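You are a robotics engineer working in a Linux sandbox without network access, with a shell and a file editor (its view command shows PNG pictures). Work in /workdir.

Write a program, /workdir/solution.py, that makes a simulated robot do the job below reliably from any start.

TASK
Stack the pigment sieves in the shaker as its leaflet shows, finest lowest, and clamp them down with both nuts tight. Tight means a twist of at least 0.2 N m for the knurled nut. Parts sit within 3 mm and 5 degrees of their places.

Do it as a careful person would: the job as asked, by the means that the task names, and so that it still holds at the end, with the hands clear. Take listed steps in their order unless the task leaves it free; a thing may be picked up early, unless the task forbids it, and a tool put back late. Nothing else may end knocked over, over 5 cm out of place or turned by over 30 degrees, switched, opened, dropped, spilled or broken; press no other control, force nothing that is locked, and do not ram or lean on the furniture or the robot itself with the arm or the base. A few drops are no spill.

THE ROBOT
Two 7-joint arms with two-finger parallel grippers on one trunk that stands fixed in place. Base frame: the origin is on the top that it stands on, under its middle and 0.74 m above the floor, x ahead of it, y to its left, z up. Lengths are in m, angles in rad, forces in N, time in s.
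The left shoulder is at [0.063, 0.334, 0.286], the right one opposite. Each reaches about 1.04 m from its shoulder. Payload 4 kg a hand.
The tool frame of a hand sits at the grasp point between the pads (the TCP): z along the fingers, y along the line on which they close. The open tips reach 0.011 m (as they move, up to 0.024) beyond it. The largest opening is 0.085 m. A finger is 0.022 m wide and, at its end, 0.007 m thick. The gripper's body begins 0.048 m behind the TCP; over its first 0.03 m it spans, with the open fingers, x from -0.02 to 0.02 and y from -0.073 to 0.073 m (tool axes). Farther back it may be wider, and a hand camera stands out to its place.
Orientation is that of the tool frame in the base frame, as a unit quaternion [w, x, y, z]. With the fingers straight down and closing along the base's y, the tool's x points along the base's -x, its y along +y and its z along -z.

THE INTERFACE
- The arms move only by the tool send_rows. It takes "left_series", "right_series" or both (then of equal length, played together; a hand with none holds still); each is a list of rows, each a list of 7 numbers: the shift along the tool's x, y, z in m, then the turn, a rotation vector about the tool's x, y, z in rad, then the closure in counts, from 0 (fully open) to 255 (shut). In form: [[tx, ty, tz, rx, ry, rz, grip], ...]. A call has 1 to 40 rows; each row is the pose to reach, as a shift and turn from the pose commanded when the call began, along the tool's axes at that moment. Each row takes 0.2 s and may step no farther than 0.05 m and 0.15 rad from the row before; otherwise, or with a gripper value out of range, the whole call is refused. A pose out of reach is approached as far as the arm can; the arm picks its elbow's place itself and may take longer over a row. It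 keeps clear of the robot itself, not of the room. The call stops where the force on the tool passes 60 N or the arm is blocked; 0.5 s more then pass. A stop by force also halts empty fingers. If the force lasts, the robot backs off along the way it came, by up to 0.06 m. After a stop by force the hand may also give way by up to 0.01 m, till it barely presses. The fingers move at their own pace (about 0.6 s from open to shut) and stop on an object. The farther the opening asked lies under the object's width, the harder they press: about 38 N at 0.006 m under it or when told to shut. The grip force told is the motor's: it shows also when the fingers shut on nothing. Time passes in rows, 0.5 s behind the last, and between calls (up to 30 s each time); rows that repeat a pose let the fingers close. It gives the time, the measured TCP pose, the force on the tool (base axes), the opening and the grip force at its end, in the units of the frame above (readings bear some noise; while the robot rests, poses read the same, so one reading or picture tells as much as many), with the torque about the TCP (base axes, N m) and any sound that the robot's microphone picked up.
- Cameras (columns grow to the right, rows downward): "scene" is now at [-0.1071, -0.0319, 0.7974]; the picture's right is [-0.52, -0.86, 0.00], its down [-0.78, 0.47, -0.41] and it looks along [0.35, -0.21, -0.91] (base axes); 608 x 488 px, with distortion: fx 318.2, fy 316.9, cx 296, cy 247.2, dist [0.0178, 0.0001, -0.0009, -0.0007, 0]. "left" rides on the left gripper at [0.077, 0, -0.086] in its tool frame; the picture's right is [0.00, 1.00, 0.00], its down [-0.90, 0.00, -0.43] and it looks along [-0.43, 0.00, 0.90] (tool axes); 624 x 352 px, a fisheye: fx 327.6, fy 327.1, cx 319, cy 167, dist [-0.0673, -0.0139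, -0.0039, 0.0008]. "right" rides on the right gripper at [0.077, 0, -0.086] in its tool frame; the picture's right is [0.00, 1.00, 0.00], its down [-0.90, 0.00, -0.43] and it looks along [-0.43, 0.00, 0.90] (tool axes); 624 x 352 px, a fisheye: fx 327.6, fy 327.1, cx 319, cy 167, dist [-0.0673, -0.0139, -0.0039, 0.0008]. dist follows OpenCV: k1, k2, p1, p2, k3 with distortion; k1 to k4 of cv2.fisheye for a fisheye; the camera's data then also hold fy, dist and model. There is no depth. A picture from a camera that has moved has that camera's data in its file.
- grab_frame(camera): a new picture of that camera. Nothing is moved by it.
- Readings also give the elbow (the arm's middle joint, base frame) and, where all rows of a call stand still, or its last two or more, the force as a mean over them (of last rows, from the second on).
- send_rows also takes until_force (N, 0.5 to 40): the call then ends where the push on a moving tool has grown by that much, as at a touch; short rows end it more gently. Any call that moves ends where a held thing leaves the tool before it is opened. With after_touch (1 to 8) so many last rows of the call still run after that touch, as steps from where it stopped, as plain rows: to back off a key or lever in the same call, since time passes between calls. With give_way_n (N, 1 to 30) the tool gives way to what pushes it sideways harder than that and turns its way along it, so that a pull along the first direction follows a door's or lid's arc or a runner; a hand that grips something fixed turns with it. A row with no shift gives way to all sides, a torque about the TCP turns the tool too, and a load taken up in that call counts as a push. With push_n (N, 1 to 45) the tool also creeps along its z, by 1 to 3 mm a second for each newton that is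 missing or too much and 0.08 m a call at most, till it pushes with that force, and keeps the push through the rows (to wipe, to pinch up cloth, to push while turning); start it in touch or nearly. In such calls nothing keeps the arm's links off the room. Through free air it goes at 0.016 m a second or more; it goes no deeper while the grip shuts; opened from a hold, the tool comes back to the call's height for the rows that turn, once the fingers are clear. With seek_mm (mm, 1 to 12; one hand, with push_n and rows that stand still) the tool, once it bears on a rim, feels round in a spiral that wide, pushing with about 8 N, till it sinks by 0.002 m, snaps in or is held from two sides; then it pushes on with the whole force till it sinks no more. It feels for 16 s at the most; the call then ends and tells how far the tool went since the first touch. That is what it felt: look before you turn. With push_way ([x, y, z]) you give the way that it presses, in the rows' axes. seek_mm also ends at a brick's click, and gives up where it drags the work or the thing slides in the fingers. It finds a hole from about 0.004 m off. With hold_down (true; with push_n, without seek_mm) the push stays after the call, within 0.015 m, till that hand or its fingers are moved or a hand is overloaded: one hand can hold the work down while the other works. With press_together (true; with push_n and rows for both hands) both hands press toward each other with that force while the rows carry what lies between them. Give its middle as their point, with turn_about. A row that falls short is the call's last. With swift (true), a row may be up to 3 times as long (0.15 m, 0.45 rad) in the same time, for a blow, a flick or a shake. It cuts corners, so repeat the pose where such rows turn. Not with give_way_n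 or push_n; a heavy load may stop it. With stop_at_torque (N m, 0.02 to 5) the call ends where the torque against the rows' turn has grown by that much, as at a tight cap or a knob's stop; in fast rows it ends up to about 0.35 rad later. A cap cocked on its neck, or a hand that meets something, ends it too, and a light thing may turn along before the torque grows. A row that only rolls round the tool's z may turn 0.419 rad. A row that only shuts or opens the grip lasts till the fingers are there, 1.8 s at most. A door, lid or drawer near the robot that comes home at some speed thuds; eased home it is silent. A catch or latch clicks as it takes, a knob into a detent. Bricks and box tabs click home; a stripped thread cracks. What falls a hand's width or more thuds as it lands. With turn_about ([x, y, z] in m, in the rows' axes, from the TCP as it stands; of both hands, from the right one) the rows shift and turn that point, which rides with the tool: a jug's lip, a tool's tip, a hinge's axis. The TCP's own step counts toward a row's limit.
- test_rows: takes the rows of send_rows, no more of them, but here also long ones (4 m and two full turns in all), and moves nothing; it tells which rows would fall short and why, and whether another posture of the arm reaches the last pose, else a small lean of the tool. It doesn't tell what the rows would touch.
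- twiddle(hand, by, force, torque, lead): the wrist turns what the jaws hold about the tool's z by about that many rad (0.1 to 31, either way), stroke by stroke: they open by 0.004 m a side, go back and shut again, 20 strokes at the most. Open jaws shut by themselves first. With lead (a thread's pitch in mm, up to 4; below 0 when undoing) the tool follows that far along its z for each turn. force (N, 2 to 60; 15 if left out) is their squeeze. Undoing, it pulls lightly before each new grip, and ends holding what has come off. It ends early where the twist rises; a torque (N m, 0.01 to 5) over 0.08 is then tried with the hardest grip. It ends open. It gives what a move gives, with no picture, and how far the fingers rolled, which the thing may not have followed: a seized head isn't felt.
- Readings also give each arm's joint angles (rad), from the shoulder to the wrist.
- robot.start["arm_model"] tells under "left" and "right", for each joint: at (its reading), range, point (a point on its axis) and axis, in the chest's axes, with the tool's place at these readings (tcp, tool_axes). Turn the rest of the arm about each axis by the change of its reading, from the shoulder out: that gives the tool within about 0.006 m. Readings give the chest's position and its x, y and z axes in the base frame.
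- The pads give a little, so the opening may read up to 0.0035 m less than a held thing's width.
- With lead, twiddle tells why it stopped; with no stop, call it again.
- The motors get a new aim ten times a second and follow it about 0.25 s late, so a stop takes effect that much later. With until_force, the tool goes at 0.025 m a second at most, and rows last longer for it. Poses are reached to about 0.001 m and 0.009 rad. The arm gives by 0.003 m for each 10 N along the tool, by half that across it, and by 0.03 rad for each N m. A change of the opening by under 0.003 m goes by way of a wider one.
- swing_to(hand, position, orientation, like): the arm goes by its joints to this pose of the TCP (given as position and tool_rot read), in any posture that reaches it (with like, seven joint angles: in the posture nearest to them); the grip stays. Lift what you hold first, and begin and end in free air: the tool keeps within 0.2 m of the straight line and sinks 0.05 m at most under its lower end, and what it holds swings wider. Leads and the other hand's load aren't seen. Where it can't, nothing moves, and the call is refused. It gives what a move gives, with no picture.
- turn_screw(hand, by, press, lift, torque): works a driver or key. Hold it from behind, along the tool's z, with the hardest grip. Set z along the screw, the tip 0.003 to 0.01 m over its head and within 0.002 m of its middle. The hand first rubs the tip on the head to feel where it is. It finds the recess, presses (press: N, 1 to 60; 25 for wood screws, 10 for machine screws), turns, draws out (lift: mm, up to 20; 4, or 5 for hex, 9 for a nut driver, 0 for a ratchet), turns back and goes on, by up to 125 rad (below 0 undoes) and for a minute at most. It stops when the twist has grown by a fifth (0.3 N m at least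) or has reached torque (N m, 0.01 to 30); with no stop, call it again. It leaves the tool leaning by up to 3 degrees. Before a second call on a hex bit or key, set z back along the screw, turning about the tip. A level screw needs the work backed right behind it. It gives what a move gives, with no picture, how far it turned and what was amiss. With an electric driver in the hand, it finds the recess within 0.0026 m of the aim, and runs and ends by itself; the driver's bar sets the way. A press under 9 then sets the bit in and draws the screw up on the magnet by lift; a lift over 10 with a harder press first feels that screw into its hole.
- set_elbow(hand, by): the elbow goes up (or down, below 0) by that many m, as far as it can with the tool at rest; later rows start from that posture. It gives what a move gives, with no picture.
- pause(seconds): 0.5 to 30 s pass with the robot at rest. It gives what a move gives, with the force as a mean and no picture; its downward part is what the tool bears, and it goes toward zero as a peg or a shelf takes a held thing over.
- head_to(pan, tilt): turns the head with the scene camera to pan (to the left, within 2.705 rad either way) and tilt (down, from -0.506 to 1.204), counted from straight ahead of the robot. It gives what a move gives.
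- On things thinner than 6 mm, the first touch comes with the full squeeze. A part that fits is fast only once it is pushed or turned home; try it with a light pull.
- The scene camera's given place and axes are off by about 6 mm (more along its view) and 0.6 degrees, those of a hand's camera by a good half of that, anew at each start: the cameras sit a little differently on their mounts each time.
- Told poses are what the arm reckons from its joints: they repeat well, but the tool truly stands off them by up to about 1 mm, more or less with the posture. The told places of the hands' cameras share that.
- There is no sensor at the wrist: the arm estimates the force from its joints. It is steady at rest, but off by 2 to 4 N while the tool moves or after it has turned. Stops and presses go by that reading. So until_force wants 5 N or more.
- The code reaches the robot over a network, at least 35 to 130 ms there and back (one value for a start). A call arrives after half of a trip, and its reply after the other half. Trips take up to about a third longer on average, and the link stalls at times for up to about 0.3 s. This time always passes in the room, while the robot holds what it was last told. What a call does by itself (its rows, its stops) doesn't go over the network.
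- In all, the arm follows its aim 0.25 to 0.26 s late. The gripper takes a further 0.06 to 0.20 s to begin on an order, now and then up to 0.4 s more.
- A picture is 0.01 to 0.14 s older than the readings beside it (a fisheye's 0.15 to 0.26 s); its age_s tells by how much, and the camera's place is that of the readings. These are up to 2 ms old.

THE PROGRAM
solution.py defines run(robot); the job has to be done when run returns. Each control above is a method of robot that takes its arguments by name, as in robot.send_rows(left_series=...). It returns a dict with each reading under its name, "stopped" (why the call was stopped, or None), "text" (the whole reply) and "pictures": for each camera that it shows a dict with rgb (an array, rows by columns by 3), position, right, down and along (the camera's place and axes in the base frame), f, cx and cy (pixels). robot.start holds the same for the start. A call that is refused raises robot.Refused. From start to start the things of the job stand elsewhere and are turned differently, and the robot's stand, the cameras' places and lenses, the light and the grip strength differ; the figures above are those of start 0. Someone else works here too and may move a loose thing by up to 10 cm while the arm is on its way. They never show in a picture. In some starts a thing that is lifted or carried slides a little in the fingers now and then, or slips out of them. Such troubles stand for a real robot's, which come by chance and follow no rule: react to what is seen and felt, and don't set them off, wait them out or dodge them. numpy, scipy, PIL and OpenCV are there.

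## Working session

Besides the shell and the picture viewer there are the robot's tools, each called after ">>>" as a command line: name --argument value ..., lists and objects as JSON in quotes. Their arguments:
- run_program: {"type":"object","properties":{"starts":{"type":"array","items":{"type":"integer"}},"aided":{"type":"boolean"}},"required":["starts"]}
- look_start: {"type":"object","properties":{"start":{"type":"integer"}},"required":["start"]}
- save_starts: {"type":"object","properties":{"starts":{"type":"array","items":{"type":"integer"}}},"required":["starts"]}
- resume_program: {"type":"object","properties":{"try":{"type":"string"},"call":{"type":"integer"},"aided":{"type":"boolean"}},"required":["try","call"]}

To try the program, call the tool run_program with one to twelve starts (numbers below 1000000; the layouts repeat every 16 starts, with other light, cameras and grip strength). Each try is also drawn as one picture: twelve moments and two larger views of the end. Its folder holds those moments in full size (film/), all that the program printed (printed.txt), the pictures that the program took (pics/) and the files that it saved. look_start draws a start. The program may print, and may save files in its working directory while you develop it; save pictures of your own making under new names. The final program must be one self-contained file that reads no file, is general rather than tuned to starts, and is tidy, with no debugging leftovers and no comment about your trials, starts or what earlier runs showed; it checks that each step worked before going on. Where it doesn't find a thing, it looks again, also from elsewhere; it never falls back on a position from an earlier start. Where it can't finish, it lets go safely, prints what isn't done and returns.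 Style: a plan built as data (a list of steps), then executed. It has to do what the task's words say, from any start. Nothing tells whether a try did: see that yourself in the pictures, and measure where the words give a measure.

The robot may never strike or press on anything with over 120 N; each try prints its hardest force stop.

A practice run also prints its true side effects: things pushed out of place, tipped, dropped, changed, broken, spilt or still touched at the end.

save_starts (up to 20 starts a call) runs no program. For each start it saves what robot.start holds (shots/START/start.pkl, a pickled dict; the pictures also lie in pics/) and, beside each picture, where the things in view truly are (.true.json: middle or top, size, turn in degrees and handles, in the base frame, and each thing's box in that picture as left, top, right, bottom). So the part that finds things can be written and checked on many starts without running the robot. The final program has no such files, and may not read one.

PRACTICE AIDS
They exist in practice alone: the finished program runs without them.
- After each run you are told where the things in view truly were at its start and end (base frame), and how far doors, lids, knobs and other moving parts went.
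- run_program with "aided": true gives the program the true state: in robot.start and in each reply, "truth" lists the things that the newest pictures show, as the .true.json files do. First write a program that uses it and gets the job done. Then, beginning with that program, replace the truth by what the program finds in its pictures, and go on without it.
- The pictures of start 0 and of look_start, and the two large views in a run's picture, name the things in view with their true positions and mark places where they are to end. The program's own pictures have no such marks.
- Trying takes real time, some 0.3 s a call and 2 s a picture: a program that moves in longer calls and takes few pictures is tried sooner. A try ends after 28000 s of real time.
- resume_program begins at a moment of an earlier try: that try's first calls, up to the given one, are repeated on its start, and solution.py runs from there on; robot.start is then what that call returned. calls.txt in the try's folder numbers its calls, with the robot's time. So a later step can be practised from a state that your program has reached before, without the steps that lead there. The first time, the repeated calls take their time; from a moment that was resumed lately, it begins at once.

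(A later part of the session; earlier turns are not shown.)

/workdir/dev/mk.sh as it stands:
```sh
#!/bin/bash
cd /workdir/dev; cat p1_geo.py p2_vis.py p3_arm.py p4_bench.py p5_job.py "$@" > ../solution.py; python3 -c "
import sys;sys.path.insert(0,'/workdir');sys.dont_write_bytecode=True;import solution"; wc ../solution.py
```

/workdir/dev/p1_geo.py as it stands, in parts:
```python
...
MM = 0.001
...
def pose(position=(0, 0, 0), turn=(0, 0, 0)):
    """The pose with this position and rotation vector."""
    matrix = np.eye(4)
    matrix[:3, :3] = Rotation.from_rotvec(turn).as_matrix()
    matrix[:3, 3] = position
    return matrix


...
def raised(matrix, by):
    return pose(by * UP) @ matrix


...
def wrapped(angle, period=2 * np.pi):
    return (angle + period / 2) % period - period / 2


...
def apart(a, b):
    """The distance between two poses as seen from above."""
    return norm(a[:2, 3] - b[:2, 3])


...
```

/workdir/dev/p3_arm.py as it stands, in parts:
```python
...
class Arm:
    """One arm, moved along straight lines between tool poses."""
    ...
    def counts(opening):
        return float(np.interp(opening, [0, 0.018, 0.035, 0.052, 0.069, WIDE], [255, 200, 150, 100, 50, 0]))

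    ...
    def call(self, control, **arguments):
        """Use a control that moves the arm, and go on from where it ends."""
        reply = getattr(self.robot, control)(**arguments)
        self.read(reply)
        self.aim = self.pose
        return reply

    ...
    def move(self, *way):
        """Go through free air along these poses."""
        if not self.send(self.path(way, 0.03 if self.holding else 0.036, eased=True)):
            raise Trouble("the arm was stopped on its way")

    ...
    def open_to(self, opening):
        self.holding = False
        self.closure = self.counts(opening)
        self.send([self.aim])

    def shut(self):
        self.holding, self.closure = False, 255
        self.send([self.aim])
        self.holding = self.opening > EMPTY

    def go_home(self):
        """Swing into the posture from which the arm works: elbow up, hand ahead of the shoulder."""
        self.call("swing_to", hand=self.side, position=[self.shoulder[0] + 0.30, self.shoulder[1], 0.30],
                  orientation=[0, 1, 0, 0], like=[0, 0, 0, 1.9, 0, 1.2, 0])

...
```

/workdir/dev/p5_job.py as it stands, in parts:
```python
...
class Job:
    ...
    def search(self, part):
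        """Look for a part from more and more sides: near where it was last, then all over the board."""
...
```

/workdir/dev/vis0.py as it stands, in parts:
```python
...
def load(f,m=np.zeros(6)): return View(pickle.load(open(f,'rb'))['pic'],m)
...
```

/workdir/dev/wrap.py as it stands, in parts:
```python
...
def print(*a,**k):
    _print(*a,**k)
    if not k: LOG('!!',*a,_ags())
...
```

```bash
cd /workdir/dev; head -8 ../runs/017_start11/printed.txt; for d in ../runs/016_*; do grep -E 'send_ \[1\]' $d/log.txt | grep -oE 'op=2[2-6]\.[0-9]' | tr '\n' ' '; echo; done; grep -l -i torque ../runs/00*/printed.txt; cat ../runs/008_start0/printed.txt | cut -c1-200 | tail -30
```

```text
start Tz [-0.01, 0.16, 0.06] op 0.0399 gf 0.0 q7 0.26  nut:-133 nut:75 base:90
back Tz [-0.08, 0.18, 0.16] op 0.0399 gf 0.1 q7 1.456  
 rest Tz [-0.06, 0.15, 0.16] op 0.0399 gf 0.1 q7 1.452  
fwd free Tz [0.14, 0.13, 0.17] op 0.0399 gf 0.0 q7 1.337  
 rest Tz [0.13, 0.17, 0.15] op 0.0399 gf 0.0 q7 1.339  
shut Tz [0.07, 0.35, 0.12] op 0.0245 gf 20.5 q7 1.339  nut:-132 nut:75 base:90
   mv 0.29 0 Tz [-0.13, 0.27, 0.26] op 0.0234 gf 21.0 q7 1.183  nut:-138 nut:75 base:90
   mv 0.35 1 Tz [0.0, 0.11, 0.3] op 0.0234 gf 20.6 q7 1.012  nut:-149 nut:75 base:90
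op=25.7 op=25.2 op=25.2 op=23.5 op=23.5 op=25.7 op=25.7 
op=25.5 op=25.5 
op=25.6 op=25.6 op=25.6 op=25.6 
op=25.6 op=24.0 op=25.6 op=25.6 
op=25.5 op=23.7 op=23.7 op=25.5 
op=25.5 op=25.5 op=25.5 op=25.5 
op=25.6 op=25.6 op=23.5 op=23.5 op=25.6 op=23.5 op=23.5 op=23.5 op=23.5 
op=25.6 op=25.6 
../runs/002_start0/printed.txt
../runs/003_start0/printed.txt
../runs/008_start0/printed.txt
 0.21, 0.14]
right_opening: 0.0374
right_gripper_force: 0.1
right_joint angles: [-1.504, 0.709, -1.906, 2.288, 0.716, 1.234, -0.791]
right_elbow: [0.064, -0.6002, 0.609]
chest position: [0.0001, 0.0002, 0.2856]
chest axes: [[1.0, 0.0, 0.0], [0.0, 1.0, 0.0], [0.0, 0.0, 1.0]]
head pan, tilt: [-0.543, 1.152]
fingers rolled: 0.017
strokes: 2
stopped: the twist at the wrist rose to the torque asked for
```

```bash
cd /workdir/dev && grep -ohE '(gf|gripper_force)[ =:]+[0-9.]+' ../runs/0*/printed.txt ../runs/00*/*.txt 2>/dev/null | grep -oE '[0-9]+\.' | sort -n | uniq -c | tr '\n' ' '; cat > x_tq.py <<'EOF'
def run(robot):
    arm=Arm(robot,'right');A=arm.pose.copy();B=pose([0,.12,0])@A
    def truth():
        t=robot.grab_frame(camera='right')['truth'];return ' '.join(f"{x['name'].split()[-1]}:{x['yaw']:.0f}" for x in t if x['name'] in('knurled nut',))
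    arm.move(raised(A,.03))
    for q in (.02,.03,.05,.08):
        out=[]
        for s in (1,-1,1,-1):
            r=arm.call('send_rows',right_series=[[0,0,0,0,0,s*.05*k,135] for k in range(1,11)],stop_at_torque=q);out.append((bool(r['stopped']),r['right_torque'][2]))
        print('free',q,out)
    for q in (.1,.15,.2,.25,.3,.25):
        for n,T in (('A',A),('B',B)):
            arm.open_to(.04);arm.move(raised(arm.aim,.03),raised(T,.03),T)
            r=arm.call('twiddle',hand='right',by=5,force=15,torque=q,lead=1.25);print(n,q,r['fingers rolled'],r['strokes'],bool(r['stopped']),truth())
EOF
./mk.sh x_tq.py
```

```text
    435 0.      13 20.       4 21.       6 29.      27 30.      44 34.       6 35.       8 36.     114 37.      52 38.  1228  7143 59473 ../solution.py
```

>>> resume_program --try "016_start11" --call 268 --aided true

```text
start 11: the program ran to its end; ended at 1053 s after 65 calls; force stops 0; side effects: none; picture: runs/018_start11/film.png
truly, at the start (base frame, m): catch pan middle [0.206, -0.085, 0.026], turned 90.0 degrees; test sieve middle [0.321, -0.575, 0.026], turned 112.0 degrees; test sieve middle [0.261, -0.19, 0.026], turned 77.0 degrees; test sieve middle [0.241, -0.475, 0.026], turned 103.0 degrees; test sieve middle [0.336, -0.09, 0.026], turned 68.0 degrees; sieve cover middle [0.201, -0.575, 0.026], turned 90.0 degrees; clamp bar middle [0.416, -0.33, 0.023], turned 90.0 degrees; knurled nut middle [0.391, -0.474, 0.017], turned -90.0 degrees; knurled nut middle [0.391, -0.186, 0.017], turned -90.0 degrees; sieve shaker base middle [0.271, -0.33, 0.094], turned 90.0 degrees; sieve board middle [0.301, -0.33, 0.01], turned 90.0 degrees; painting t-shirt middle [0.312, -0.774, 0.038], its own corners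 (two of the hem, then the upper outer ends) [[0.32, -0.854, 0.006], [0.308, -0.782, 0.005], [0.41, -0.725, 0.005], [0.236, -0.829, 0.005]], the middle of its top edge [0.336, -0.687, 0.012], 20% lying open; empty paint tube middle [0.211, 0.098, 0.045], turned 90.0 degrees; basket middle [0.321, -0.778, 0.035], turned 0.0 degrees; brass nozzle middle [0.211, 0.158, 0.029], turned 90.0 degrees
truly, at the end (base frame, m): catch pan middle [0.271, -0.331, 0.038], turned 90.0 degrees; test sieve middle [0.272, -0.331, 0.063], turned 90.0 degrees; test sieve middle [0.271, -0.331, 0.089], turned 90.0 degrees; test sieve middle [0.272, -0.331, 0.115], turned 90.0 degrees; test sieve middle [0.271, -0.332, 0.141], turned 90.0 degrees; sieve cover middle [0.272, -0.331, 0.168], turned 90.0 degrees; clamp bar middle [0.272, -0.331, 0.165], turned 90.0 degrees; knurled nut middle [0.271, -0.39, 0.177], turned 173.0 degrees; knurled nut middle [0.271, -0.27, 0.177], turned -89.0 degrees; sieve shaker base middle [0.271, -0.33, 0.094], turned 90.0 degrees; sieve board middle [0.301, -0.33, 0.01], turned 90.0 degrees; leaflet middle [-0.12, -0.286, 0.133], turned 93.0 degrees; empty paint tube middle [0.211, 0.098, 0.045], turned 90.0 degrees; brass nozzle middle [0.211, 0.158, 0.029], turned 90.0 degrees; brass screw cap middle [0.206, 0.44, 0.008], turned -90.0 degrees; palm knob middle [0.211, 0.51, 0.012], turned -90.0 degrees
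free 0.02 [(False, -0.06), (True, -0.01), (True, 0.1), (True, -0.09)]
free 0.03 [(True, 0.04), (True, 0.01), (True, 0.14), (True, 0.0)]
free 0.05 [(True, 0.06), (True, -0.13), (True, -0.02), (False, 0.01)]
free 0.08 [(False, -0.07), (False, 0.05), (True, 0.06), (True, -0.12)]
A 0.1 0.279 2 True nut:-133 nut:76
B 0.1 0.768 2 True nut:-133 nut:31
A 0.15 0.401 2 True nut:-143 nut:32
B 0.15 2.025 3 True nut:-143 nut:-88
A 0.2 0.803 2 True nut:-150 nut:-88
B 0.2 0.384 2 True nut:-150 nut:-89
A 0.25 0.977 2 True nut:-173 nut:-89
B 0.25 0.384 2 True nut:-173 nut:-89
A 0.3 0.367 2 True nut:177 nut:-89
B 0.3 2.653 6 True nut:177 nut:-89
A 0.25 0.384 2 True nut:173 nut:-89
B 0.25 0.367 2 True nut:173 nut:-89
```

```bash
cd /workdir/dev && cat > tw.py <<'EOF'
import sys,re
for d in sys.argv[1:]:
    out=[];last={};pend=None
    for l in open(d+'/log.txt'):
        if 'PIC' in l:
            for m in re.finditer(r'nut\[2\d\d,(-\d+),(1[78]\d)\]y(-?\d+)t(\d+)',l):
                k='AB'[int(m[1])>-330]
                if k not in last: out.append(f'({k}0={m[3]})')
                last[k]=m[3]
            if pend: out[-1]+=f'>{last.get(pend)}';pend=None
        if ' twidd ' in l:
            y=float(re.search(r'p=\[\S+?,(\S+?),',l)[1]);a=re.search(r'twidd \[(\S+), \S+, (\S+),',l);r=re.search(r'q=\S+ (\S+) ?(.*)',l);pend='AB'[y>-330]
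            out.append(f"{pend}{'' if float(a[2])<.1 else '!'}{float(r[1]):.1f}{'' if 'torque asked' in r[2] else '~'+r[2][:30]}")
    print(d[-7:],*out)
EOF
python3 tw.py ../runs/016_*; cat x1.py | head -60; grep -vE '^(left|right|chest|head|time)' ../runs/008_start0/printed.txt | cut -c1-220 | head -70
```

```text
start10 (A0=-113) A14.0~>165 A13.6~>95 (B0=-46) B14.0~>-130 B13.6~>171 A10.1>-139 B7.8>72 A!3.0>71 B!2.5>-73 A!0.0>65 B!0.0>-73
start11 (A0=-90) A14.0~>-172 A13.6~>129 (B0=-91) B14.0~>-173 B13.6~>129 A10.5>-133 B6.9>75 A!2.8>87 B!3.4>-89 A!0.7>87 B!6.8~>-89 A!3.2>83 B!2.3>-89 A!4.5>80 B!5.8>-89 A!0.7>79 B!0.4>-89 A!8.0~>75 B!2.7>-89 A!3.0>72 B!0.4>-89 A!3.0>70 B!6.8~>-89 A!7.2~>66 B!3.4>-89 A!3.2>64 B!3.7>-89 A!0.0>64 B!2.7>-85 A!0.0>63 B!0.4>-89
start12 (A0=-93) A14.0~>-175 A13.6~>129 (B0=-90) B14.0~>-172 B13.6~>141 A10.5>-135 B7.0>94 A!2.5>117 B!2.6>-73 A!3.2>97 B!0.0>-73 A!0.2>95 B!0.0>-73
start13 (A0=-112) A14.0~>166 A13.6~>96 (B0=-90) B14.0~>-172 B13.6~>131 A10.5>-153 B8.7>-11 A!3.2>60 B!2.7>-85 A!0.0>59 B!0.2>-85
start14 (A0=-67) A14.0~>-150 A13.6~>141 (B0=-90) B14.0~>-173 B13.6~>126 A10.1>-96 B6.9>67 A!3.2>104 B!2.7>-98 A!0.0>102 B!0.5>-98
_start7 (A0=-90) A14.0~>-172 A13.6~>127 (B0=-88) B14.0~>-167 B13.6~>140 A11.0>-157 B6.3>139 A!2.5>47 B!3.5>-47 A!0.4>48 B!0.7>-58 A!0.3>48 B!0.6>-59 A!0.4>46 B!0.0>-59
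_start8 (A0=-23) A14.0~>-105 A13.6~>-175 (B0=-23) B14.0~>-104 B13.6~
_start9 (A0=-90) A14.0~>-172 A13.6~>128 (B0=-89) B14.0~>-172 B13.6~>128 A10.5>-130 B7.3>57 A!3.2>64 B!2.7>-98 A!0.0>64 B!0.5>-98
def run(robot):
    a=Arm(robot,'right');l=Arm(robot,'left')
    l.move(moved_to(l.pose,[.42,.25,.36]))
    T=pointing_down([.36,-.33,.30],np.pi);x,y,z,w=Rotation.from_matrix(T[:3,:3]).as_quat()
    r=a.read(robot.swing_to(hand='right',position=T[:3,3].tolist(),orientation=[w,x,y,z],like=[0,0,0,1.9,0,1.2,0]));a.aim=T
    LOG(r['text'])
    def go(p,y):
        T=pointing_down(p,y*DEG);a.move(T);e=(a.pose[:3,3]-p)*1000
        v=a.look();LOG('ERR',e,(a.pose[:3,3]-p)*1000,turn_of(a.pose@inverse(T))*1000)
    a.look()
    for p,y in [((.33,-.18,.225),180),((.33,-.48,.225),180),((.31,-.43,.225),90),((.31,-.27,.225),90),((.31,-.39,.225),270),((.31,-.23,.225),270),((.35,-.2,.225),225),((.35,-.46,.225),135),((.41,-.46,.225),180),((.41,-.46,.08),180),((.41,-.45,.08),90),((.41,-.36,.08),270),((.41,-.21,.08),270),((.41,-.2,.08),180),((.41,-.2,.08),90)]:
        go(np.array(p),y)
    p=np.array([.41,-.2,.08])
    for d in ([1,0,0],[0,1,0],[-.5,0,0],[0,-.5,0],[0,0,-10],[2,2,0],[0,0,-10]):
        p=p+np.array(d)*MM;a.move(pointing_down(p,90*DEG));e=(a.pose[:3,3]-p)*1000;a.read(robot.pause(seconds=.6));LOG('SMALL',d,e,(a.pose[:3,3]-p)*1000)
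 0.21, 0.14]
fingers rolled: 0.017
strokes: 2
stopped: the twist at the wrist rose to the torque asked for
```

```bash
cd /workdir/dev; python3 - <<'EOF'
import pickle,glob
f=sorted(glob.glob('../runs/016_start9/*.pkl'))[-1]
for t in pickle.load(open(f,'rb'))['truth']:
    if any(k in t['name'] for k in('nut','bar','base','cover')): print(t)
EOF
tail -4 ../runs/016_start9/calls.txt; for r in 005 006 007 008; do grep -E 'twidd' ../runs/${r}_start0/log.txt 2>/dev/null| cut -c1-260; done | head -30
```

```text
{'name': 'sieve cover', 'centre': [0.272, -0.331, 0.168], 'size': [0.076, 0.076, 0.034], 'yaw': 90.0, 'tilt': 0, 'foot_top_z': [0.151, 0.185]}
{'name': 'clamp bar', 'centre': [0.272, -0.331, 0.165], 'size': [0.15, 0.028, 0.008], 'yaw': 90.0, 'tilt': 0, 'foot_top_z': [0.161, 0.17]}
{'name': 'knurled nut', 'centre': [0.271, -0.39, 0.176], 'size': [0.026, 0.026, 0.015], 'yaw': 64.0, 'tilt': 0, 'foot_top_z': [0.169, 0.184]}
{'name': 'knurled nut', 'centre': [0.271, -0.27, 0.177], 'size': [0.026, 0.026, 0.015], 'yaw': -98.0, 'tilt': 0, 'foot_top_z': [0.169, 0.184]}
{'name': 'sieve shaker base', 'centre': [0.271, -0.33, 0.094], 'size': [0.16, 0.1, 0.169], 'yaw': 90.0, 'tilt': 0, 'foot_top_z': [0.009, 0.179]}
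299 907.8 s send_rows
300 908.9 s pause
301 909.0 s grab_frame
302 910.4 s send_rows
```

View /workdir/runs/016_start9/film.png

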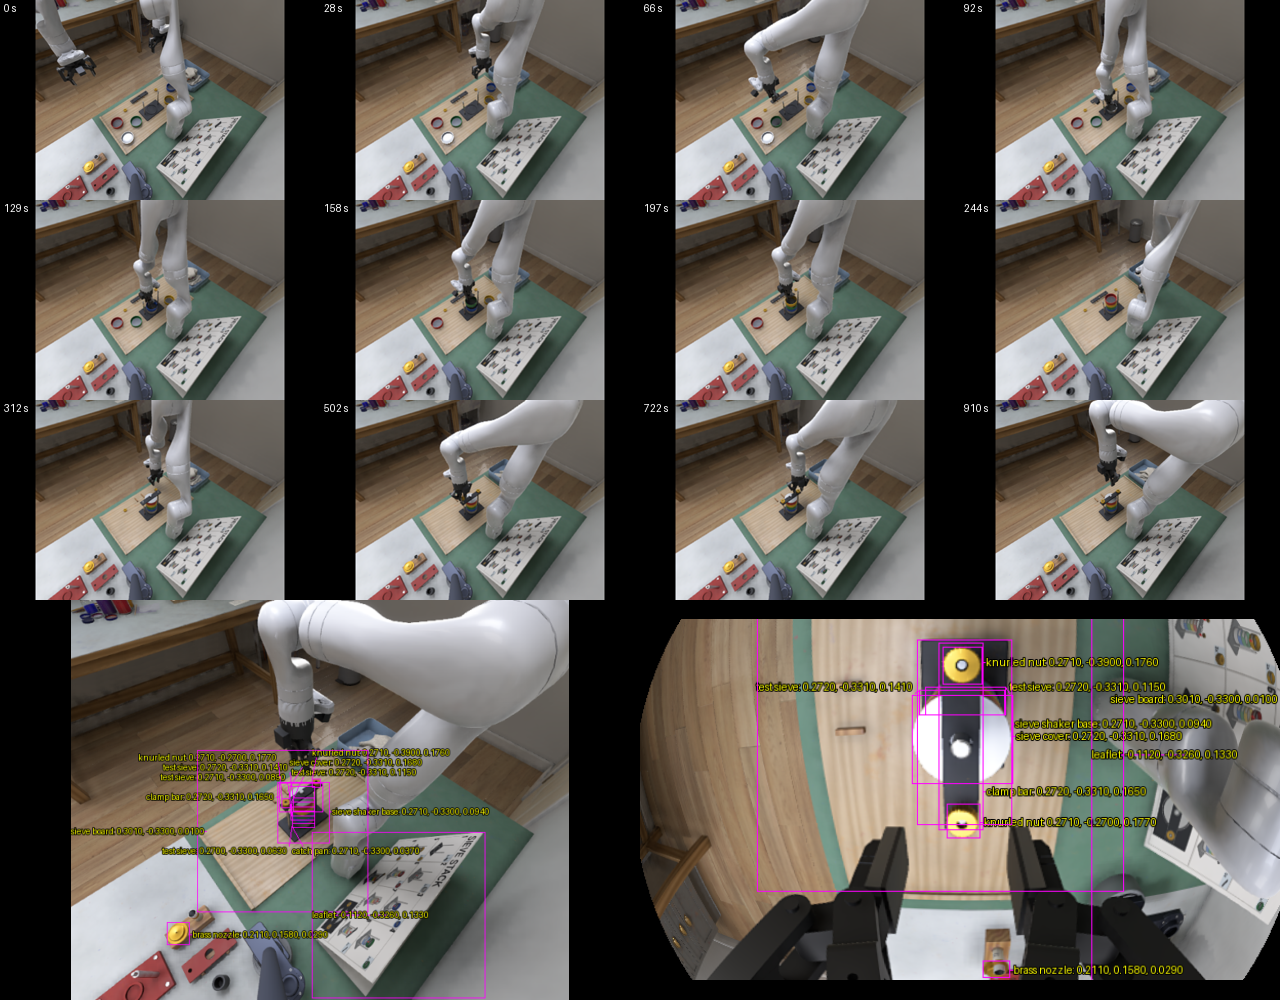

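```bash
cd /workdir/dev && cat > x_tq.py <<'EOF'
def run(robot):
    arm=Arm(robot,'right');A=arm.pose.copy();B=pose([0,.12,0])@A
    out=open('log.txt','w')
    def truth():
        t=robot.grab_frame(camera='right')['truth'];return [x['yaw'] for x in t if x['name']=='knurled nut' and abs(x['centre'][1]-arm.pose[1,3])<.02][0]
    for n,T in (('B',B),('A',A)):
        T=raised(T,-.002)@pose(turn=[0,0,-.5])
        arm.open_to(.04);arm.move(raised(arm.aim,.03),raised(T,.03),T);y=truth()
        for d in (-.5,.3,1,2,3.5,23):
            for k in range(4):
                arm.open_to(.0235-d*MM)
                c=arm.closure
                r=arm.call('send_rows',right_series=[[0,0,0,0,0,.1*k,c] for k in range(1,11)])
                p=robot.pause(seconds=.5)
                arm.closure=arm.counts(.036);o=arm.call('send_rows',right_series=[[0]*6+[arm.closure]])
                y1=truth();m=wrapped(y-y1,360);y=y1
                print(n,d,'gf',r['right_gripper_force'],'op',r['right_opening'],'T mv/rest %.2f %.2f'%(r['right_torque'][2]-o['right_torque'][2],p['right_torque'][2]-o['right_torque'][2]),'bias',o['right_torque'][2],'moved',m,'yaw',y,r.get('sound',''),file=out,flush=True)
                arm.move(T)
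                if m<40: break
EOF
./mk.sh x_tq.py
```

```text
 1233  7149 59826 ../solution.py
```

>>> resume_program --try "016_start11" --call 268 --aided true

```text
start 11: the program ran to its end; ended at 926 s after 102 calls; force stops 0; side effects: none; picture: runs/019_start11/film.png
truly, at the start (base frame, m): catch pan middle [0.206, -0.085, 0.026], turned 90.0 degrees; test sieve middle [0.321, -0.575, 0.026], turned 112.0 degrees; test sieve middle [0.261, -0.19, 0.026], turned 77.0 degrees; test sieve middle [0.241, -0.475, 0.026], turned 103.0 degrees; test sieve middle [0.336, -0.09, 0.026], turned 68.0 degrees; sieve cover middle [0.201, -0.575, 0.026], turned 90.0 degrees; clamp bar middle [0.416, -0.33, 0.023], turned 90.0 degrees; knurled nut middle [0.391, -0.474, 0.017], turned -90.0 degrees; knurled nut middle [0.391, -0.186, 0.017], turned -90.0 degrees; sieve shaker base middle [0.271, -0.33, 0.094], turned 90.0 degrees; sieve board middle [0.301, -0.33, 0.01], turned 90.0 degrees; painting t-shirt middle [0.312, -0.774, 0.038], its own corners (two of the hem, then the upper outer ends) [[0.32, -0.854, 0.006], [0.308, -0.782, 0.005], [0.41, -0.725, 0.005], [0.236, -0.829, 0.005]], the middle of its top edge [0.336, -0.687, 0.012], 20% lying open; empty paint tube middle [0.211, 0.098, 0.045], turned 90.0 degrees; basket middle [0.321, -0.778, 0.035], turned 0.0 degrees; brass nozzle middle [0.211, 0.158, 0.029], turned 90.0 degrees
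truly, at the end (base frame, m): catch pan middle [0.272, -0.331, 0.037], turned 90.0 degrees; test sieve middle [0.272, -0.331, 0.063], turned 90.0 degrees; test sieve middle [0.272, -0.331, 0.089], turned 90.0 degrees; test sieve middle [0.272, -0.331, 0.115], turned 90.0 degrees; test sieve middle [0.272, -0.332, 0.141], turned 90.0 degrees; sieve cover middle [0.272, -0.332, 0.168], turned 90.0 degrees; clamp bar middle [0.272, -0.331, 0.165], turned 90.0 degrees; knurled nut middle [0.271, -0.39, 0.176], turned 132.0 degrees; knurled nut middle [0.271, -0.27, 0.177], turned -89.0 degrees; sieve shaker base middle [0.271, -0.33, 0.094], turned 90.0 degrees; sieve board middle [0.301, -0.33, 0.01], turned 90.0 degrees; leaflet middle [-0.12, -0.286, 0.133], turned 93.0 degrees; painting t-shirt middle [0.312, -0.774, 0.038], its own corners (two of the hem, then the upper outer ends) [[0.32, -0.854, 0.006], [0.308, -0.782, 0.005], [0.41, -0.725, 0.005], [0.236, -0.829, 0.005]], the middle of its top edge [0.336, -0.687, 0.012], 20% lying open; brass nozzle middle [0.211, 0.158, 0.029], turned 90.0 degrees; brass screw cap middle [0.206, 0.44, 0.008], turned -90.0 degrees; basket middle [0.321, -0.778, 0.035], turned 0.0 degrees
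```

```bash
cat /workdir/runs/019_start11/log.txt
```

```text
B -0.5 gf 0.8 op 0.0245 T mv/rest -0.01 -0.01 bias 0.16 moved 0.0 yaw 75.0 
B 0.3 gf 0.0 op 0.0241 T mv/rest -0.02 -0.02 bias 0.12 moved 5.0 yaw 70.0 
B 1 gf 20.1 op 0.0234 T mv/rest 0.10 0.08 bias 0.06 moved 32.0 yaw 38.0 
B 2 gf 6.9 op 0.0234 T mv/rest 0.12 0.12 bias 0.05 moved 43.0 yaw -5.0 
B 2 gf 11.3 op 0.0255 T mv/rest 0.10 0.09 bias 0.06 moved 25.0 yaw -30.0 
B 3.5 gf 12.8 op 0.0252 T mv/rest 0.14 0.09 bias 0.13 moved 54.0 yaw -84.0 
B 3.5 gf 11.6 op 0.0248 T mv/rest 0.14 0.07 bias 0.07 moved 5.0 yaw -89.0 
B 23 gf 20.8 op 0.0248 T mv/rest 0.31 0.26 bias 0.17 moved 0.0 yaw -89.0 
A -0.5 gf 0.0 op 0.0245 T mv/rest 0.00 0.00 bias 0.06 moved 2.0 yaw -135.0 
A 0.3 gf 1.1 op 0.0245 T mv/rest 0.00 0.00 bias 0.08 moved 1.0 yaw -136.0 
A 1 gf 3.6 op 0.0245 T mv/rest 0.05 0.05 bias 0.07 moved 0.0 yaw -136.0 
A 2 gf 8.8 op 0.0245 T mv/rest 0.06 0.02 bias 0.01 moved 0.0 yaw -136.0 
A 3.5 gf 11.5 op 0.0245 T mv/rest 0.20 0.05 bias -0.04 moved 1.0 yaw -137.0 
A 23 gf 21.1 op 0.0234 T mv/rest 0.25 0.17 bias 0.13 moved 48.0 yaw 175.0 
A 23 gf 20.4 op 0.0241 T mv/rest 0.30 0.19 bias 0.09 moved 42.0 yaw 133.0 
A 23 gf 21.0 op 0.0241 T mv/rest 0.30 0.25 bias -0.08 moved 1.0 yaw 132.0 
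```

```bash
cd /workdir/dev && cat > x_tq.py <<'EOF'
def run(robot):
    arm=Arm(robot,'right');A=raised(arm.pose,-.002);P=dict(A=A,B=pose([0,.12,0])@A)
    out=open('log.txt','w');Y=dict(A=-133,B=75);D=dict(A=43,B=-166)
    def stroke(n,a):
        T=P[n]@pose(turn=[0,0,-a/2])
        arm.open_to(.036)
        if apart(T,arm.aim)>.02: arm.move(raised(arm.aim,.03),raised(T,.03),T)
        else: arm.move(T)
        arm.shut();arm.holding=False;N=int(abs(a)/.1)
        r=arm.call('send_rows',right_series=[[0,0,0,0,0,a*k/N,255] for k in range(1,N+1)])
        arm.closure=arm.counts(.036);o=arm.call('send_rows',right_series=[[0]*6+[arm.closure]])
        t=robot.grab_frame(camera='right')['truth'];x=[x for x in t if x['name']=='knurled nut' and abs(x['centre'][1]-arm.pose[1,3])<.02][0]
        m=wrapped(Y[n]-x['yaw'],360);Y[n]=x['yaw'];D[n]+=m
        print(n,a,'op',r['right_opening'],'T %.2f'%(r['right_torque'][2]-o['right_torque'][2]),'moved',m,D,x['centre'],x['foot_top_z'],[(b['centre'],b['foot_top_z']) for b in t if b['name']=='clamp bar'],[k for k in r if 'sound' in k or 'hear' in k],file=out,flush=True)
    for n,a in [('A',-2),('A',-2)]+[('B',1),('A',1)]*7: stroke(n,a)
EOF
./mk.sh x_tq.py
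```

```text
 1229  7157 59758 ../solution.py
```

>>> resume_program --try "016_start11" --call 268 --aided true

```text
start 11: the program ran to its end; ended at 934 s after 96 calls; force stops 0; side effects: none; picture: runs/020_start11/film.png
truly, at the start (base frame, m): catch pan middle [0.206, -0.085, 0.026], turned 90.0 degrees; test sieve middle [0.321, -0.575, 0.026], turned 112.0 degrees; test sieve middle [0.261, -0.19, 0.026], turned 77.0 degrees; test sieve middle [0.241, -0.475, 0.026], turned 103.0 degrees; test sieve middle [0.336, -0.09, 0.026], turned 68.0 degrees; sieve cover middle [0.201, -0.575, 0.026], turned 90.0 degrees; clamp bar middle [0.416, -0.33, 0.023], turned 90.0 degrees; knurled nut middle [0.391, -0.474, 0.017], turned -90.0 degrees; knurled nut middle [0.391, -0.186, 0.017], turned -90.0 degrees; sieve shaker base middle [0.271, -0.33, 0.094], turned 90.0 degrees; sieve board middle [0.301, -0.33, 0.01], turned 90.0 degrees; painting t-shirt middle [0.312, -0.774, 0.038], its own corners (two of the hem, then the upper outer ends) [[0.32, -0.854, 0.006], [0.308, -0.782, 0.005], [0.41, -0.725, 0.005], [0.236, -0.829, 0.005]], the middle of its top edge [0.336, -0.687, 0.012], 20% lying open; empty paint tube middle [0.211, 0.098, 0.045], turned 90.0 degrees; basket middle [0.321, -0.778, 0.035], turned 0.0 degrees; brass nozzle middle [0.211, 0.158, 0.029], turned 90.0 degrees
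truly, at the end (base frame, m): catch pan middle [0.271, -0.331, 0.038], turned 91.0 degrees; test sieve middle [0.272, -0.33, 0.064], turned 90.0 degrees; test sieve middle [0.271, -0.331, 0.089], turned 90.0 degrees; test sieve middle [0.271, -0.331, 0.115], turned 90.0 degrees; test sieve middle [0.271, -0.331, 0.141], turned 91.0 degrees; sieve cover middle [0.271, -0.331, 0.168], turned 90.0 degrees; clamp bar middle [0.271, -0.33, 0.165], turned 90.0 degrees; knurled nut middle [0.272, -0.39, 0.177], turned -166.0 degrees; knurled nut middle [0.272, -0.27, 0.177], turned -89.0 degrees; sieve shaker base middle [0.272, -0.33, 0.094], turned 90.0 degrees; sieve board middle [0.301, -0.33, 0.01], turned 90.0 degrees; leaflet middle [-0.12, -0.286, 0.133], turned 93.0 degrees; painting t-shirt middle [0.312, -0.774, 0.038], its own corners (two of the hem, then the upper outer ends) [[0.32, -0.854, 0.006], [0.308, -0.782, 0.005], [0.41, -0.725, 0.005], [0.236, -0.829, 0.005]], the middle of its top edge [0.336, -0.687, 0.012], 20% lying open; brass nozzle middle [0.211, 0.158, 0.029], turned 90.0 degrees; brass screw cap middle [0.206, 0.44, 0.008], turned -90.0 degrees; basket middle [0.321, -0.778, 0.035], turned 0.0 degrees
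```

```bash
cat /workdir/runs/020_start11/log.txt
```

```text
A -2 op 0.0248 T -0.06 moved -116.0 {'A': -73.0, 'B': -166} [0.271, -0.39, 0.177] [0.17, 0.185] [([0.271, -0.331, 0.166], [0.162, 0.17])] []
A -2 op 0.0255 T -0.03 moved -115.0 {'A': -188.0, 'B': -166} [0.271, -0.39, 0.178] [0.17, 0.185] [([0.271, -0.331, 0.166], [0.162, 0.17])] []
B 1 op 0.0255 T -0.01 moved 57.0 {'A': -188.0, 'B': -109.0} [0.271, -0.27, 0.177] [0.17, 0.185] [([0.271, -0.33, 0.166], [0.162, 0.17])] []
A 1 op 0.0234 T 0.00 moved 58.0 {'A': -130.0, 'B': -109.0} [0.271, -0.39, 0.177] [0.17, 0.185] [([0.271, -0.331, 0.166], [0.162, 0.17])] []
B 1 op 0.0252 T 0.05 moved 57.0 {'A': -130.0, 'B': -52.0} [0.272, -0.27, 0.177] [0.17, 0.185] [([0.271, -0.331, 0.166], [0.162, 0.17])] []
A 1 op 0.0234 T 0.08 moved 47.0 {'A': -83.0, 'B': -52.0} [0.271, -0.39, 0.177] [0.17, 0.185] [([0.271, -0.331, 0.166], [0.162, 0.17])] []
B 1 op 0.0248 T 0.25 moved 50.0 {'A': -83.0, 'B': -2.0} [0.272, -0.27, 0.177] [0.169, 0.184] [([0.271, -0.33, 0.166], [0.161, 0.17])] []
A 1 op 0.0234 T 0.14 moved 45.0 {'A': -38.0, 'B': -2.0} [0.271, -0.39, 0.177] [0.17, 0.185] [([0.271, -0.33, 0.166], [0.161, 0.17])] []
B 1 op 0.0248 T 0.27 moved 0.0 {'A': -38.0, 'B': -2.0} [0.272, -0.27, 0.177] [0.169, 0.184] [([0.271, -0.33, 0.166], [0.161, 0.17])] []
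A 1 op 0.0234 T 0.02 moved 45.0 {'A': 7.0, 'B': -2.0} [0.271, -0.39, 0.177] [0.169, 0.184] [([0.271, -0.331, 0.165], [0.161, 0.169])] []
B 1 op 0.0245 T 0.38 moved 0.0 {'A': 7.0, 'B': -2.0} [0.272, -0.27, 0.177] [0.169, 0.184] [([0.271, -0.33, 0.165], [0.161, 0.169])] []
A 1 op 0.0234 T 0.08 moved 44.0 {'A': 51.0, 'B': -2.0} [0.271, -0.39, 0.177] [0.169, 0.184] [([0.271, -0.331, 0.165], [0.161, 0.17])] []
B 1 op 0.0248 T 0.33 moved 0.0 {'A': 51.0, 'B': -2.0} [0.272, -0.27, 0.177] [0.169, 0.184] [([0.271, -0.331, 0.165], [0.161, 0.17])] []
A 1 op 0.0255 T 0.12 moved 25.0 {'A': 76.0, 'B': -2.0} [0.272, -0.39, 0.177] [0.169, 0.184] [([0.271, -0.331, 0.165], [0.161, 0.17])] []
B 1 op 0.0248 T 0.25 moved 0.0 {'A': 76.0, 'B': -2.0} [0.272, -0.27, 0.177] [0.169, 0.184] [([0.271, -0.33, 0.165], [0.161, 0.17])] []
A 1 op 0.0255 T 0.16 moved 0.0 {'A': 76.0, 'B': -2.0} [0.272, -0.39, 0.177] [0.169, 0.184] [([0.271, -0.33, 0.165], [0.161, 0.17])] []
```

```bash
cd /workdir/dev && sed -i "s/for n,a in \[.*: stroke/for n,a in [('B',-2.5)]*4+[('A',2)]*6+[('A',-2.5)]*5+[('B',2.5)]*6: stroke/; s/,\[k for k in r if 'sound' in k or 'hear' in k\]/,r['text'].split('head pan')[1][20:].replace('\\\\n',' ')/" x_tq.py && tail -3 x_tq.py | cut -c1-400; ./mk.sh x_tq.py
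```

```text
        m=wrapped(Y[n]-x['yaw'],360);Y[n]=x['yaw'];D[n]+=m
        print(n,a,'op',r['right_opening'],'T %.2f'%(r['right_torque'][2]-o['right_torque'][2]),'moved',m,D,x['centre'],x['foot_top_z'],[(b['centre'],b['foot_top_z']) for b in t if b['name']=='clamp bar'],r['text'].split('head pan')[1][20:].replace('\n',' '),file=out,flush=True)
    for n,a in [('B',-2.5)]*4+[('A',2)]*6+[('A',-2.5)]*5+[('B',2.5)]*6: stroke(n,a)
 1229  7147 59782 ../solution.py
```

>>> resume_program --try "016_start11" --call 268 --aided true

```text
start 11: the program crashed; ended at 895 s after 50 calls; force stops 0; side effects: sv bar is still touched; sv nut0 is still touched; picture: runs/021_start11/film.png
truly, at the start (base frame, m): catch pan middle [0.206, -0.085, 0.026], turned 90.0 degrees; test sieve middle [0.321, -0.575, 0.026], turned 112.0 degrees; test sieve middle [0.261, -0.19, 0.026], turned 77.0 degrees; test sieve middle [0.241, -0.475, 0.026], turned 103.0 degrees; test sieve middle [0.336, -0.09, 0.026], turned 68.0 degrees; sieve cover middle [0.201, -0.575, 0.026], turned 90.0 degrees; clamp bar middle [0.416, -0.33, 0.023], turned 90.0 degrees; knurled nut middle [0.391, -0.474, 0.017], turned -90.0 degrees; knurled nut middle [0.391, -0.186, 0.017], turned -90.0 degrees; sieve shaker base middle [0.271, -0.33, 0.094], turned 90.0 degrees; sieve board middle [0.301, -0.33, 0.01], turned 90.0 degrees; painting t-shirt middle [0.312, -0.774, 0.038], its own corners (two of the hem, then the upper outer ends) [[0.32, -0.854, 0.006], [0.308, -0.782, 0.005], [0.41, -0.725, 0.005], [0.236, -0.829, 0.005]], the middle of its top edge [0.336, -0.687, 0.012], 20% lying open; empty paint tube middle [0.211, 0.098, 0.045], turned 90.0 degrees; basket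 middle [0.321, -0.778, 0.035], turned 0.0 degrees; brass nozzle middle [0.211, 0.158, 0.029], turned 90.0 degrees
truly, at the end (base frame, m): catch pan middle [0.255, -0.328, 0.038], turned 80.0 degrees; test sieve middle [0.255, -0.328, 0.064], turned 80.0 degrees; test sieve middle [0.255, -0.329, 0.09], turned 80.0 degrees; test sieve middle [0.255, -0.329, 0.116], turned 80.0 degrees; test sieve middle [0.255, -0.33, 0.142], turned 80.0 degrees; sieve cover middle [0.255, -0.33, 0.169], turned 80.0 degrees; clamp bar middle [0.255, -0.329, 0.166], turned 80.0 degrees; knurled nut middle [0.244, -0.388, 0.176], turned 56.0 degrees; knurled nut middle [0.266, -0.27, 0.179], turned -95.0 degrees; sieve shaker base middle [0.255, -0.329, 0.094], turned 80.0 degrees; sieve board middle [0.301, -0.33, 0.01], turned 90.0 degrees; leaflet middle [-0.12, -0.286, 0.133], turned 93.0 degrees; brass nozzle middle [0.211, 0.158, 0.029], turned 90.0 degrees; brass screw cap middle [0.206, 0.44, 0.008], turned -90.0 degrees; painting t-shirt middle [0.312, -0.774, 0.038], its own corners (two of the hem, then the upper outer ends) [[0.32, -0.854, 0.006], [0.308, -0.782, 0.005], [0.41, -0.725, 0.005], [0.236, -0.829, 0.005]], the middle of its top edge [0.336, -0.687, 0.012], 20% lying open; palm knob middle [0.211, 0.51, 0.012], turned -90.0 degrees
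Traceback (most recent call last):
  File "solution.py", line 1229, in run
    for n,a in [('B',-2.5)]*4+[('A',2)]*6+[('A',-2.5)]*5+[('B',2.5)]*6: stroke(n,a)
                                                                        ~~~~~~^^^^^
  File "solution.py", line 1222, in stroke
    else: arm.move(T)
          ~~~~~~~~^^^
  File "solution.py", line 654, in move
    if not self.send(self.path(way, 0.03 if self.holding else 0.036, eased=True)):
           ~~~~~~~~~^^^^^^^^^^^^^^^^^^^^^^^^^^^^^^^^^^^^^^^^^^^^^^^^^^^^^^^^^^^^^
  File "solution.py", line 647, in send
    raise Trouble("the arm fell short of its pose")
<run_path>.Trouble: the arm fell short of its pose
```

```bash
cut -c1-200 /workdir/runs/021_start11/log.txt
```

```text
B -2.5 op 0.0248 T -0.04 moved -144.0 {'A': 43, 'B': -310.0} [0.271, -0.27, 0.178] [0.17, 0.186] [([0.271, -0.331, 0.166], [0.161, 0.171])] ]
B -2.5 op 0.0234 T -0.06 moved -144.0 {'A': 43, 'B': -454.0} [0.271, -0.27, 0.179] [0.171, 0.186] [([0.271, -0.331, 0.166], [0.161, 0.171])] ]
B -2.5 op 0.0234 T -0.02 moved -137.0 {'A': 43, 'B': -591.0} [0.271, -0.27, 0.179] [0.171, 0.186] [([0.271, -0.331, 0.166], [0.161, 0.172])] ]
B -2.5 op 0.0234 T -0.01 moved -135.0 {'A': 43, 'B': -726.0} [0.271, -0.27, 0.179] [0.172, 0.187] [([0.271, -0.331, 0.166], [0.161, 0.172])] ]
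A 2 op 0.0252 T 0.15 moved 113.0 {'A': 156.0, 'B': -726.0} [0.271, -0.391, 0.176] [0.169, 0.184] [([0.271, -0.331, 0.166], [0.16, 0.172])] ]
A 2 op 0.0241 T 0.27 moved 56.0 {'A': 212.0, 'B': -726.0} [0.271, -0.392, 0.176] [0.169, 0.184] [([0.27, -0.333, 0.166], [0.16, 0.172])] ]
A 2 op 0.0234 T 0.21 moved 2.0 {'A': 214.0, 'B': -726.0} [0.268, -0.391, 0.176] [0.169, 0.184] [([0.269, -0.332, 0.166], [0.16, 0.172])] ]
A 2 op 0.0 T -0.01 moved -1.0 {'A': 213.0, 'B': -726.0} [0.252, -0.39, 0.176] [0.169, 0.184] [([0.26, -0.332, 0.166], [0.16, 0.172])] ]
```

```bash
cd /workdir/dev && cat > x_tq.py <<'EOF'
def run(robot):
    arm=Arm(robot,'right');A=raised(arm.pose,.0005);P=dict(A=A,B=pose([0,.12,0])@A)
    out=open('log.txt','w');Y=dict(A=-133,B=75);D=dict(A=43,B=-166)
    def stroke(n,a,d=23):
        T=P[n]@pose(turn=[0,0,-a/2])
        if arm.opening<.03: arm.open_to(.036)
        if apart(T,arm.aim)>.02: arm.move(raised(arm.aim,.1));arm.go_home();arm.move(raised(T,.03),T)
        else: arm.move(T)
        arm.open_to(.0235-d*MM);N=int(abs(a)/.14)+1
        r=arm.call('send_rows',right_series=[[0,0,0,0,0,a*k/N,arm.closure] for k in range(1,N+1)])
        arm.closure=arm.counts(.036);o=arm.call('send_rows',right_series=[[0]*6+[arm.closure]])
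        t=robot.grab_frame(camera='right')['truth'];x=[x for x in t if x['name']=='knurled nut' and abs(x['centre'][1]-arm.pose[1,3])<.02][0]
        m=wrapped(Y[n]-x['yaw'],360);Y[n]=x['yaw'];D[n]+=m
        print(n,a,'gf',r['right_gripper_force'],'op',r['right_opening'],'T %.2f'%(r['right_torque'][2]-o['right_torque'][2]),'moved',m,*D.values(),x['foot_top_z'][0],[(b['foot_top_z'],b['yaw']) for b in t if b['name']=='clamp bar'],r['text'].split('head pan')[1][22:].replace('\n',' '),file=out,flush=True)
        return m
    def home(n):
        for k in range(9):
            if stroke(n,2.4)<6: break
    def undo(n):
        for d in (1.6,2.3,3.5,23,23):
            if stroke(n,-1,d)<-10: break
    for k in range(5): stroke('A',-2.4)
    for k in range(2): stroke('B',-2.4)
    home('B');undo('B')
    for k in range(7): stroke('B',-2.4)
    home('A');undo('A')
EOF
./mk.sh x_tq.py
```

```text
 1240  7181 60143 ../solution.py
```

>>> resume_program --try "016_start11" --call 268 --aided true

```text
start 11: the program ran to its end; ended at 1175 s after 174 calls; force stops 0; side effects: none; picture: runs/022_start11/film.png
truly, at the start (base frame, m): catch pan middle [0.206, -0.085, 0.026], turned 90.0 degrees; test sieve middle [0.321, -0.575, 0.026], turned 112.0 degrees; test sieve middle [0.261, -0.19, 0.026], turned 77.0 degrees; test sieve middle [0.241, -0.475, 0.026], turned 103.0 degrees; test sieve middle [0.336, -0.09, 0.026], turned 68.0 degrees; sieve cover middle [0.201, -0.575, 0.026], turned 90.0 degrees; clamp bar middle [0.416, -0.33, 0.023], turned 90.0 degrees; knurled nut middle [0.391, -0.474, 0.017], turned -90.0 degrees; knurled nut middle [0.391, -0.186, 0.017], turned -90.0 degrees; sieve shaker base middle [0.271, -0.33,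 0.094], turned 90.0 degrees; sieve board middle [0.301, -0.33, 0.01], turned 90.0 degrees; painting t-shirt middle [0.312, -0.774, 0.038], its own corners (two of the hem, then the upper outer ends) [[0.32, -0.854, 0.006], [0.308, -0.782, 0.005], [0.41, -0.725, 0.005], [0.236, -0.829, 0.005]], the middle of its top edge [0.336, -0.687, 0.012], 20% lying open; empty paint tube middle [0.211, 0.098, 0.045], turned 90.0 degrees; basket middle [0.321, -0.778, 0.035], turned 0.0 degrees; brass nozzle middle [0.211, 0.158, 0.029], turned 90.0 degrees
truly, at the end (base frame, m): catch pan middle [0.27, -0.331, 0.038], turned 90.0 degrees; test sieve middle [0.27, -0.331, 0.064], turned 90.0 degrees; test sieve middle [0.27, -0.333, 0.09], turned 90.0 degrees; test sieve middle [0.27, -0.333, 0.116], turned 90.0 degrees; test sieve middle [0.27, -0.333, 0.142], turned 90.0 degrees; sieve cover middle [0.27, -0.334, 0.169], turned 90.0 degrees; clamp bar middle [0.27, -0.332, 0.166], turned 90.0 degrees; knurled nut middle [0.271, -0.392, 0.176], turned 95.0 degrees; knurled nut middle [0.27, -0.272, 0.18], turned -43.0 degrees; sieve shaker base middle [0.27, -0.332, 0.094], turned 90.0 degrees; sieve board middle [0.301, -0.33, 0.01], turned 90.0 degrees; leaflet middle [-0.12, -0.286, 0.133], turned 93.0 degrees; painting t-shirt middle [0.312, -0.774, 0.038], its own corners (two of the hem, then the upper outer ends) [[0.32, -0.854, 0.006], [0.308, -0.782, 0.005], [0.41, -0.725, 0.005], [0.236, -0.829, 0.005]], the middle of its top edge [0.336, -0.687, 0.012], 20% lying open; brass nozzle middle [0.211, 0.158, 0.029], turned 90.0 degrees; brass screw cap middle [0.206, 0.44, 0.008], turned -90.0 degrees; basket middle [0.321, -0.778, 0.035], turned 0.0 degrees
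```

```bash
cut -c1-200 /workdir/runs/022_start11/log.txt
```

```text
A -2.4 gf 21.4 op 0.0234 T -0.01 moved -135.0 -92.0 -166 0.17 [([0.162, 0.17], 89.0)] 
A -2.4 gf 21.1 op 0.0234 T 0.04 moved -135.0 -227.0 -166 0.17 [([0.162, 0.17], 89.0)] 
A -2.4 gf 20.2 op 0.0234 T 0.03 moved -135.0 -362.0 -166 0.171 [([0.162, 0.17], 89.0)] 
A -2.4 gf 20.5 op 0.0234 T 0.00 moved -134.0 -496.0 -166 0.171 [([0.162, 0.17], 89.0)] 
A -2.4 gf 21.0 op 0.0234 T -0.02 moved -136.0 -632.0 -166 0.172 [([0.162, 0.17], 89.0)] 
B -2.4 gf 20.8 op 0.0252 T -0.03 moved -139.0 -632.0 -305.0 0.17 [([0.162, 0.17], 89.0)] 
B -2.4 gf 21.3 op 0.0241 T 0.03 moved -146.0 -632.0 -451.0 0.171 [([0.162, 0.17], 89.0)] 
B 2.4 gf 20.7 op 0.0234 T 0.04 moved 137.0 -632.0 -314.0 0.171 [([0.162, 0.17], 89.0)] 
B 2.4 gf 21.0 op 0.0234 T 0.00 moved 135.0 -632.0 -179.0 0.17 [([0.162, 0.17], 89.0)] 
B 2.4 gf 20.8 op 0.0234 T -0.02 moved 135.0 -632.0 -44.0 0.17 [([0.161, 0.172], 90.0)] 
B 2.4 gf 20.7 op 0.0234 T 0.07 moved 135.0 -632.0 91.0 0.169 [([0.161, 0.172], 91.0)] 
B 2.4 gf 20.2 op 0.0245 T 0.22 moved 127.0 -632.0 218.0 0.169 [([0.16, 0.172], 91.0)] 
B 2.4 gf 20.8 op 0.0245 T 0.27 moved 1.0 -632.0 219.0 0.169 [([0.16, 0.172], 91.0)] 
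B -1 gf 7.6 op 0.0245 T 0.02 moved -6.0 -632.0 213.0 0.169 [([0.16, 0.172], 90.0)] 
B -1 gf 10.8 op 0.0252 T 0.01 moved -8.0 -632.0 205.0 0.169 [([0.16, 0.172], 90.0)] 
B -1 gf 10.7 op 0.0241 T -0.02 moved -29.0 -632.0 176.0 0.169 [([0.16, 0.172], 90.0)] 
B -2.4 gf 21.0 op 0.0234 T -0.02 moved -133.0 -632.0 43.0 0.169 [([0.161, 0.172], 90.0)] 
B -2.4 gf 20.3 op 0.0234 T 0.02 moved -136.0 -632.0 -93.0 0.17 [([0.162, 0.171], 90.0)] 
B -2.4 gf 20.8 op 0.0234 T -0.04 moved -134.0 -632.0 -227.0 0.17 [([0.162, 0.17], 90.0)] 
B -2.4 gf 20.8 op 0.0234 T 0.03 moved -135.0 -632.0 -362.0 0.171 [([0.162, 0.17], 90.0)] 
B -2.4 gf 20.8 op 0.0234 T 0.02 moved -136.0 -632.0 -498.0 0.171 [([0.162, 0.17], 90.0)] 
B -2.4 gf 20.5 op 0.0234 T -0.02 moved -135.0 -632.0 -633.0 0.172 [([0.162, 0.17], 90.0)] 
B -2.4 gf 20.9 op 0.0234 T -0.02 moved -134.0 -632.0 -767.0 0.172 [([0.162, 0.17], 90.0)] 
A 2.4 gf 20.6 op 0.0234 T -0.09 moved 138.0 -494.0 -767.0 0.171 [([0.162, 0.17], 90.0)] 
A 2.4 gf 20.5 op 0.0234 T 0.02 moved 136.0 -358.0 -767.0 0.171 [([0.162, 0.17], 90.0)] 
A 2.4 gf 20.4 op 0.0234 T 0.01 moved 135.0 -223.0 -767.0 0.17 [([0.162, 0.17], 90.0)] 
A 2.4 gf 21.2 op 0.0234 T 0.02 moved 134.0 -89.0 -767.0 0.17 [([0.161, 0.171], 91.0)] 
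A 2.4 gf 21.0 op 0.0234 T 0.07 moved 135.0 46.0 -767.0 0.169 [([0.161, 0.172], 91.0)] 
A 2.4 gf 21.0 op 0.0234 T 0.14 moved 134.0 180.0 -767.0 0.169 [([0.16, 0.172], 91.0)] 
A 2.4 gf 20.7 op 0.0241 T -0.10 moved 49.0 229.0 -767.0 0.169 [([0.16, 0.172], 91.0)] 
A 2.4 gf 20.3 op 0.0241 T -0.15 moved 0.0 229.0 -767.0 0.169 [([0.16, 0.172], 91.0)] 
A -1 gf 4.1 op 0.0234 T 0.01 moved -10.0 219.0 -767.0 0.169 [([0.16, 0.172], 90.0)] 
A -1 gf 10.4 op 0.0245 T 0.00 moved -6.0 213.0 -767.0 0.169 [([0.16, 0.172], 90.0)] 
A -1 gf 10.1 op 0.0234 T -0.17 moved -38.0 175.0 -767.0 0.169 [([0.16, 0.172], 90.0)] 
```

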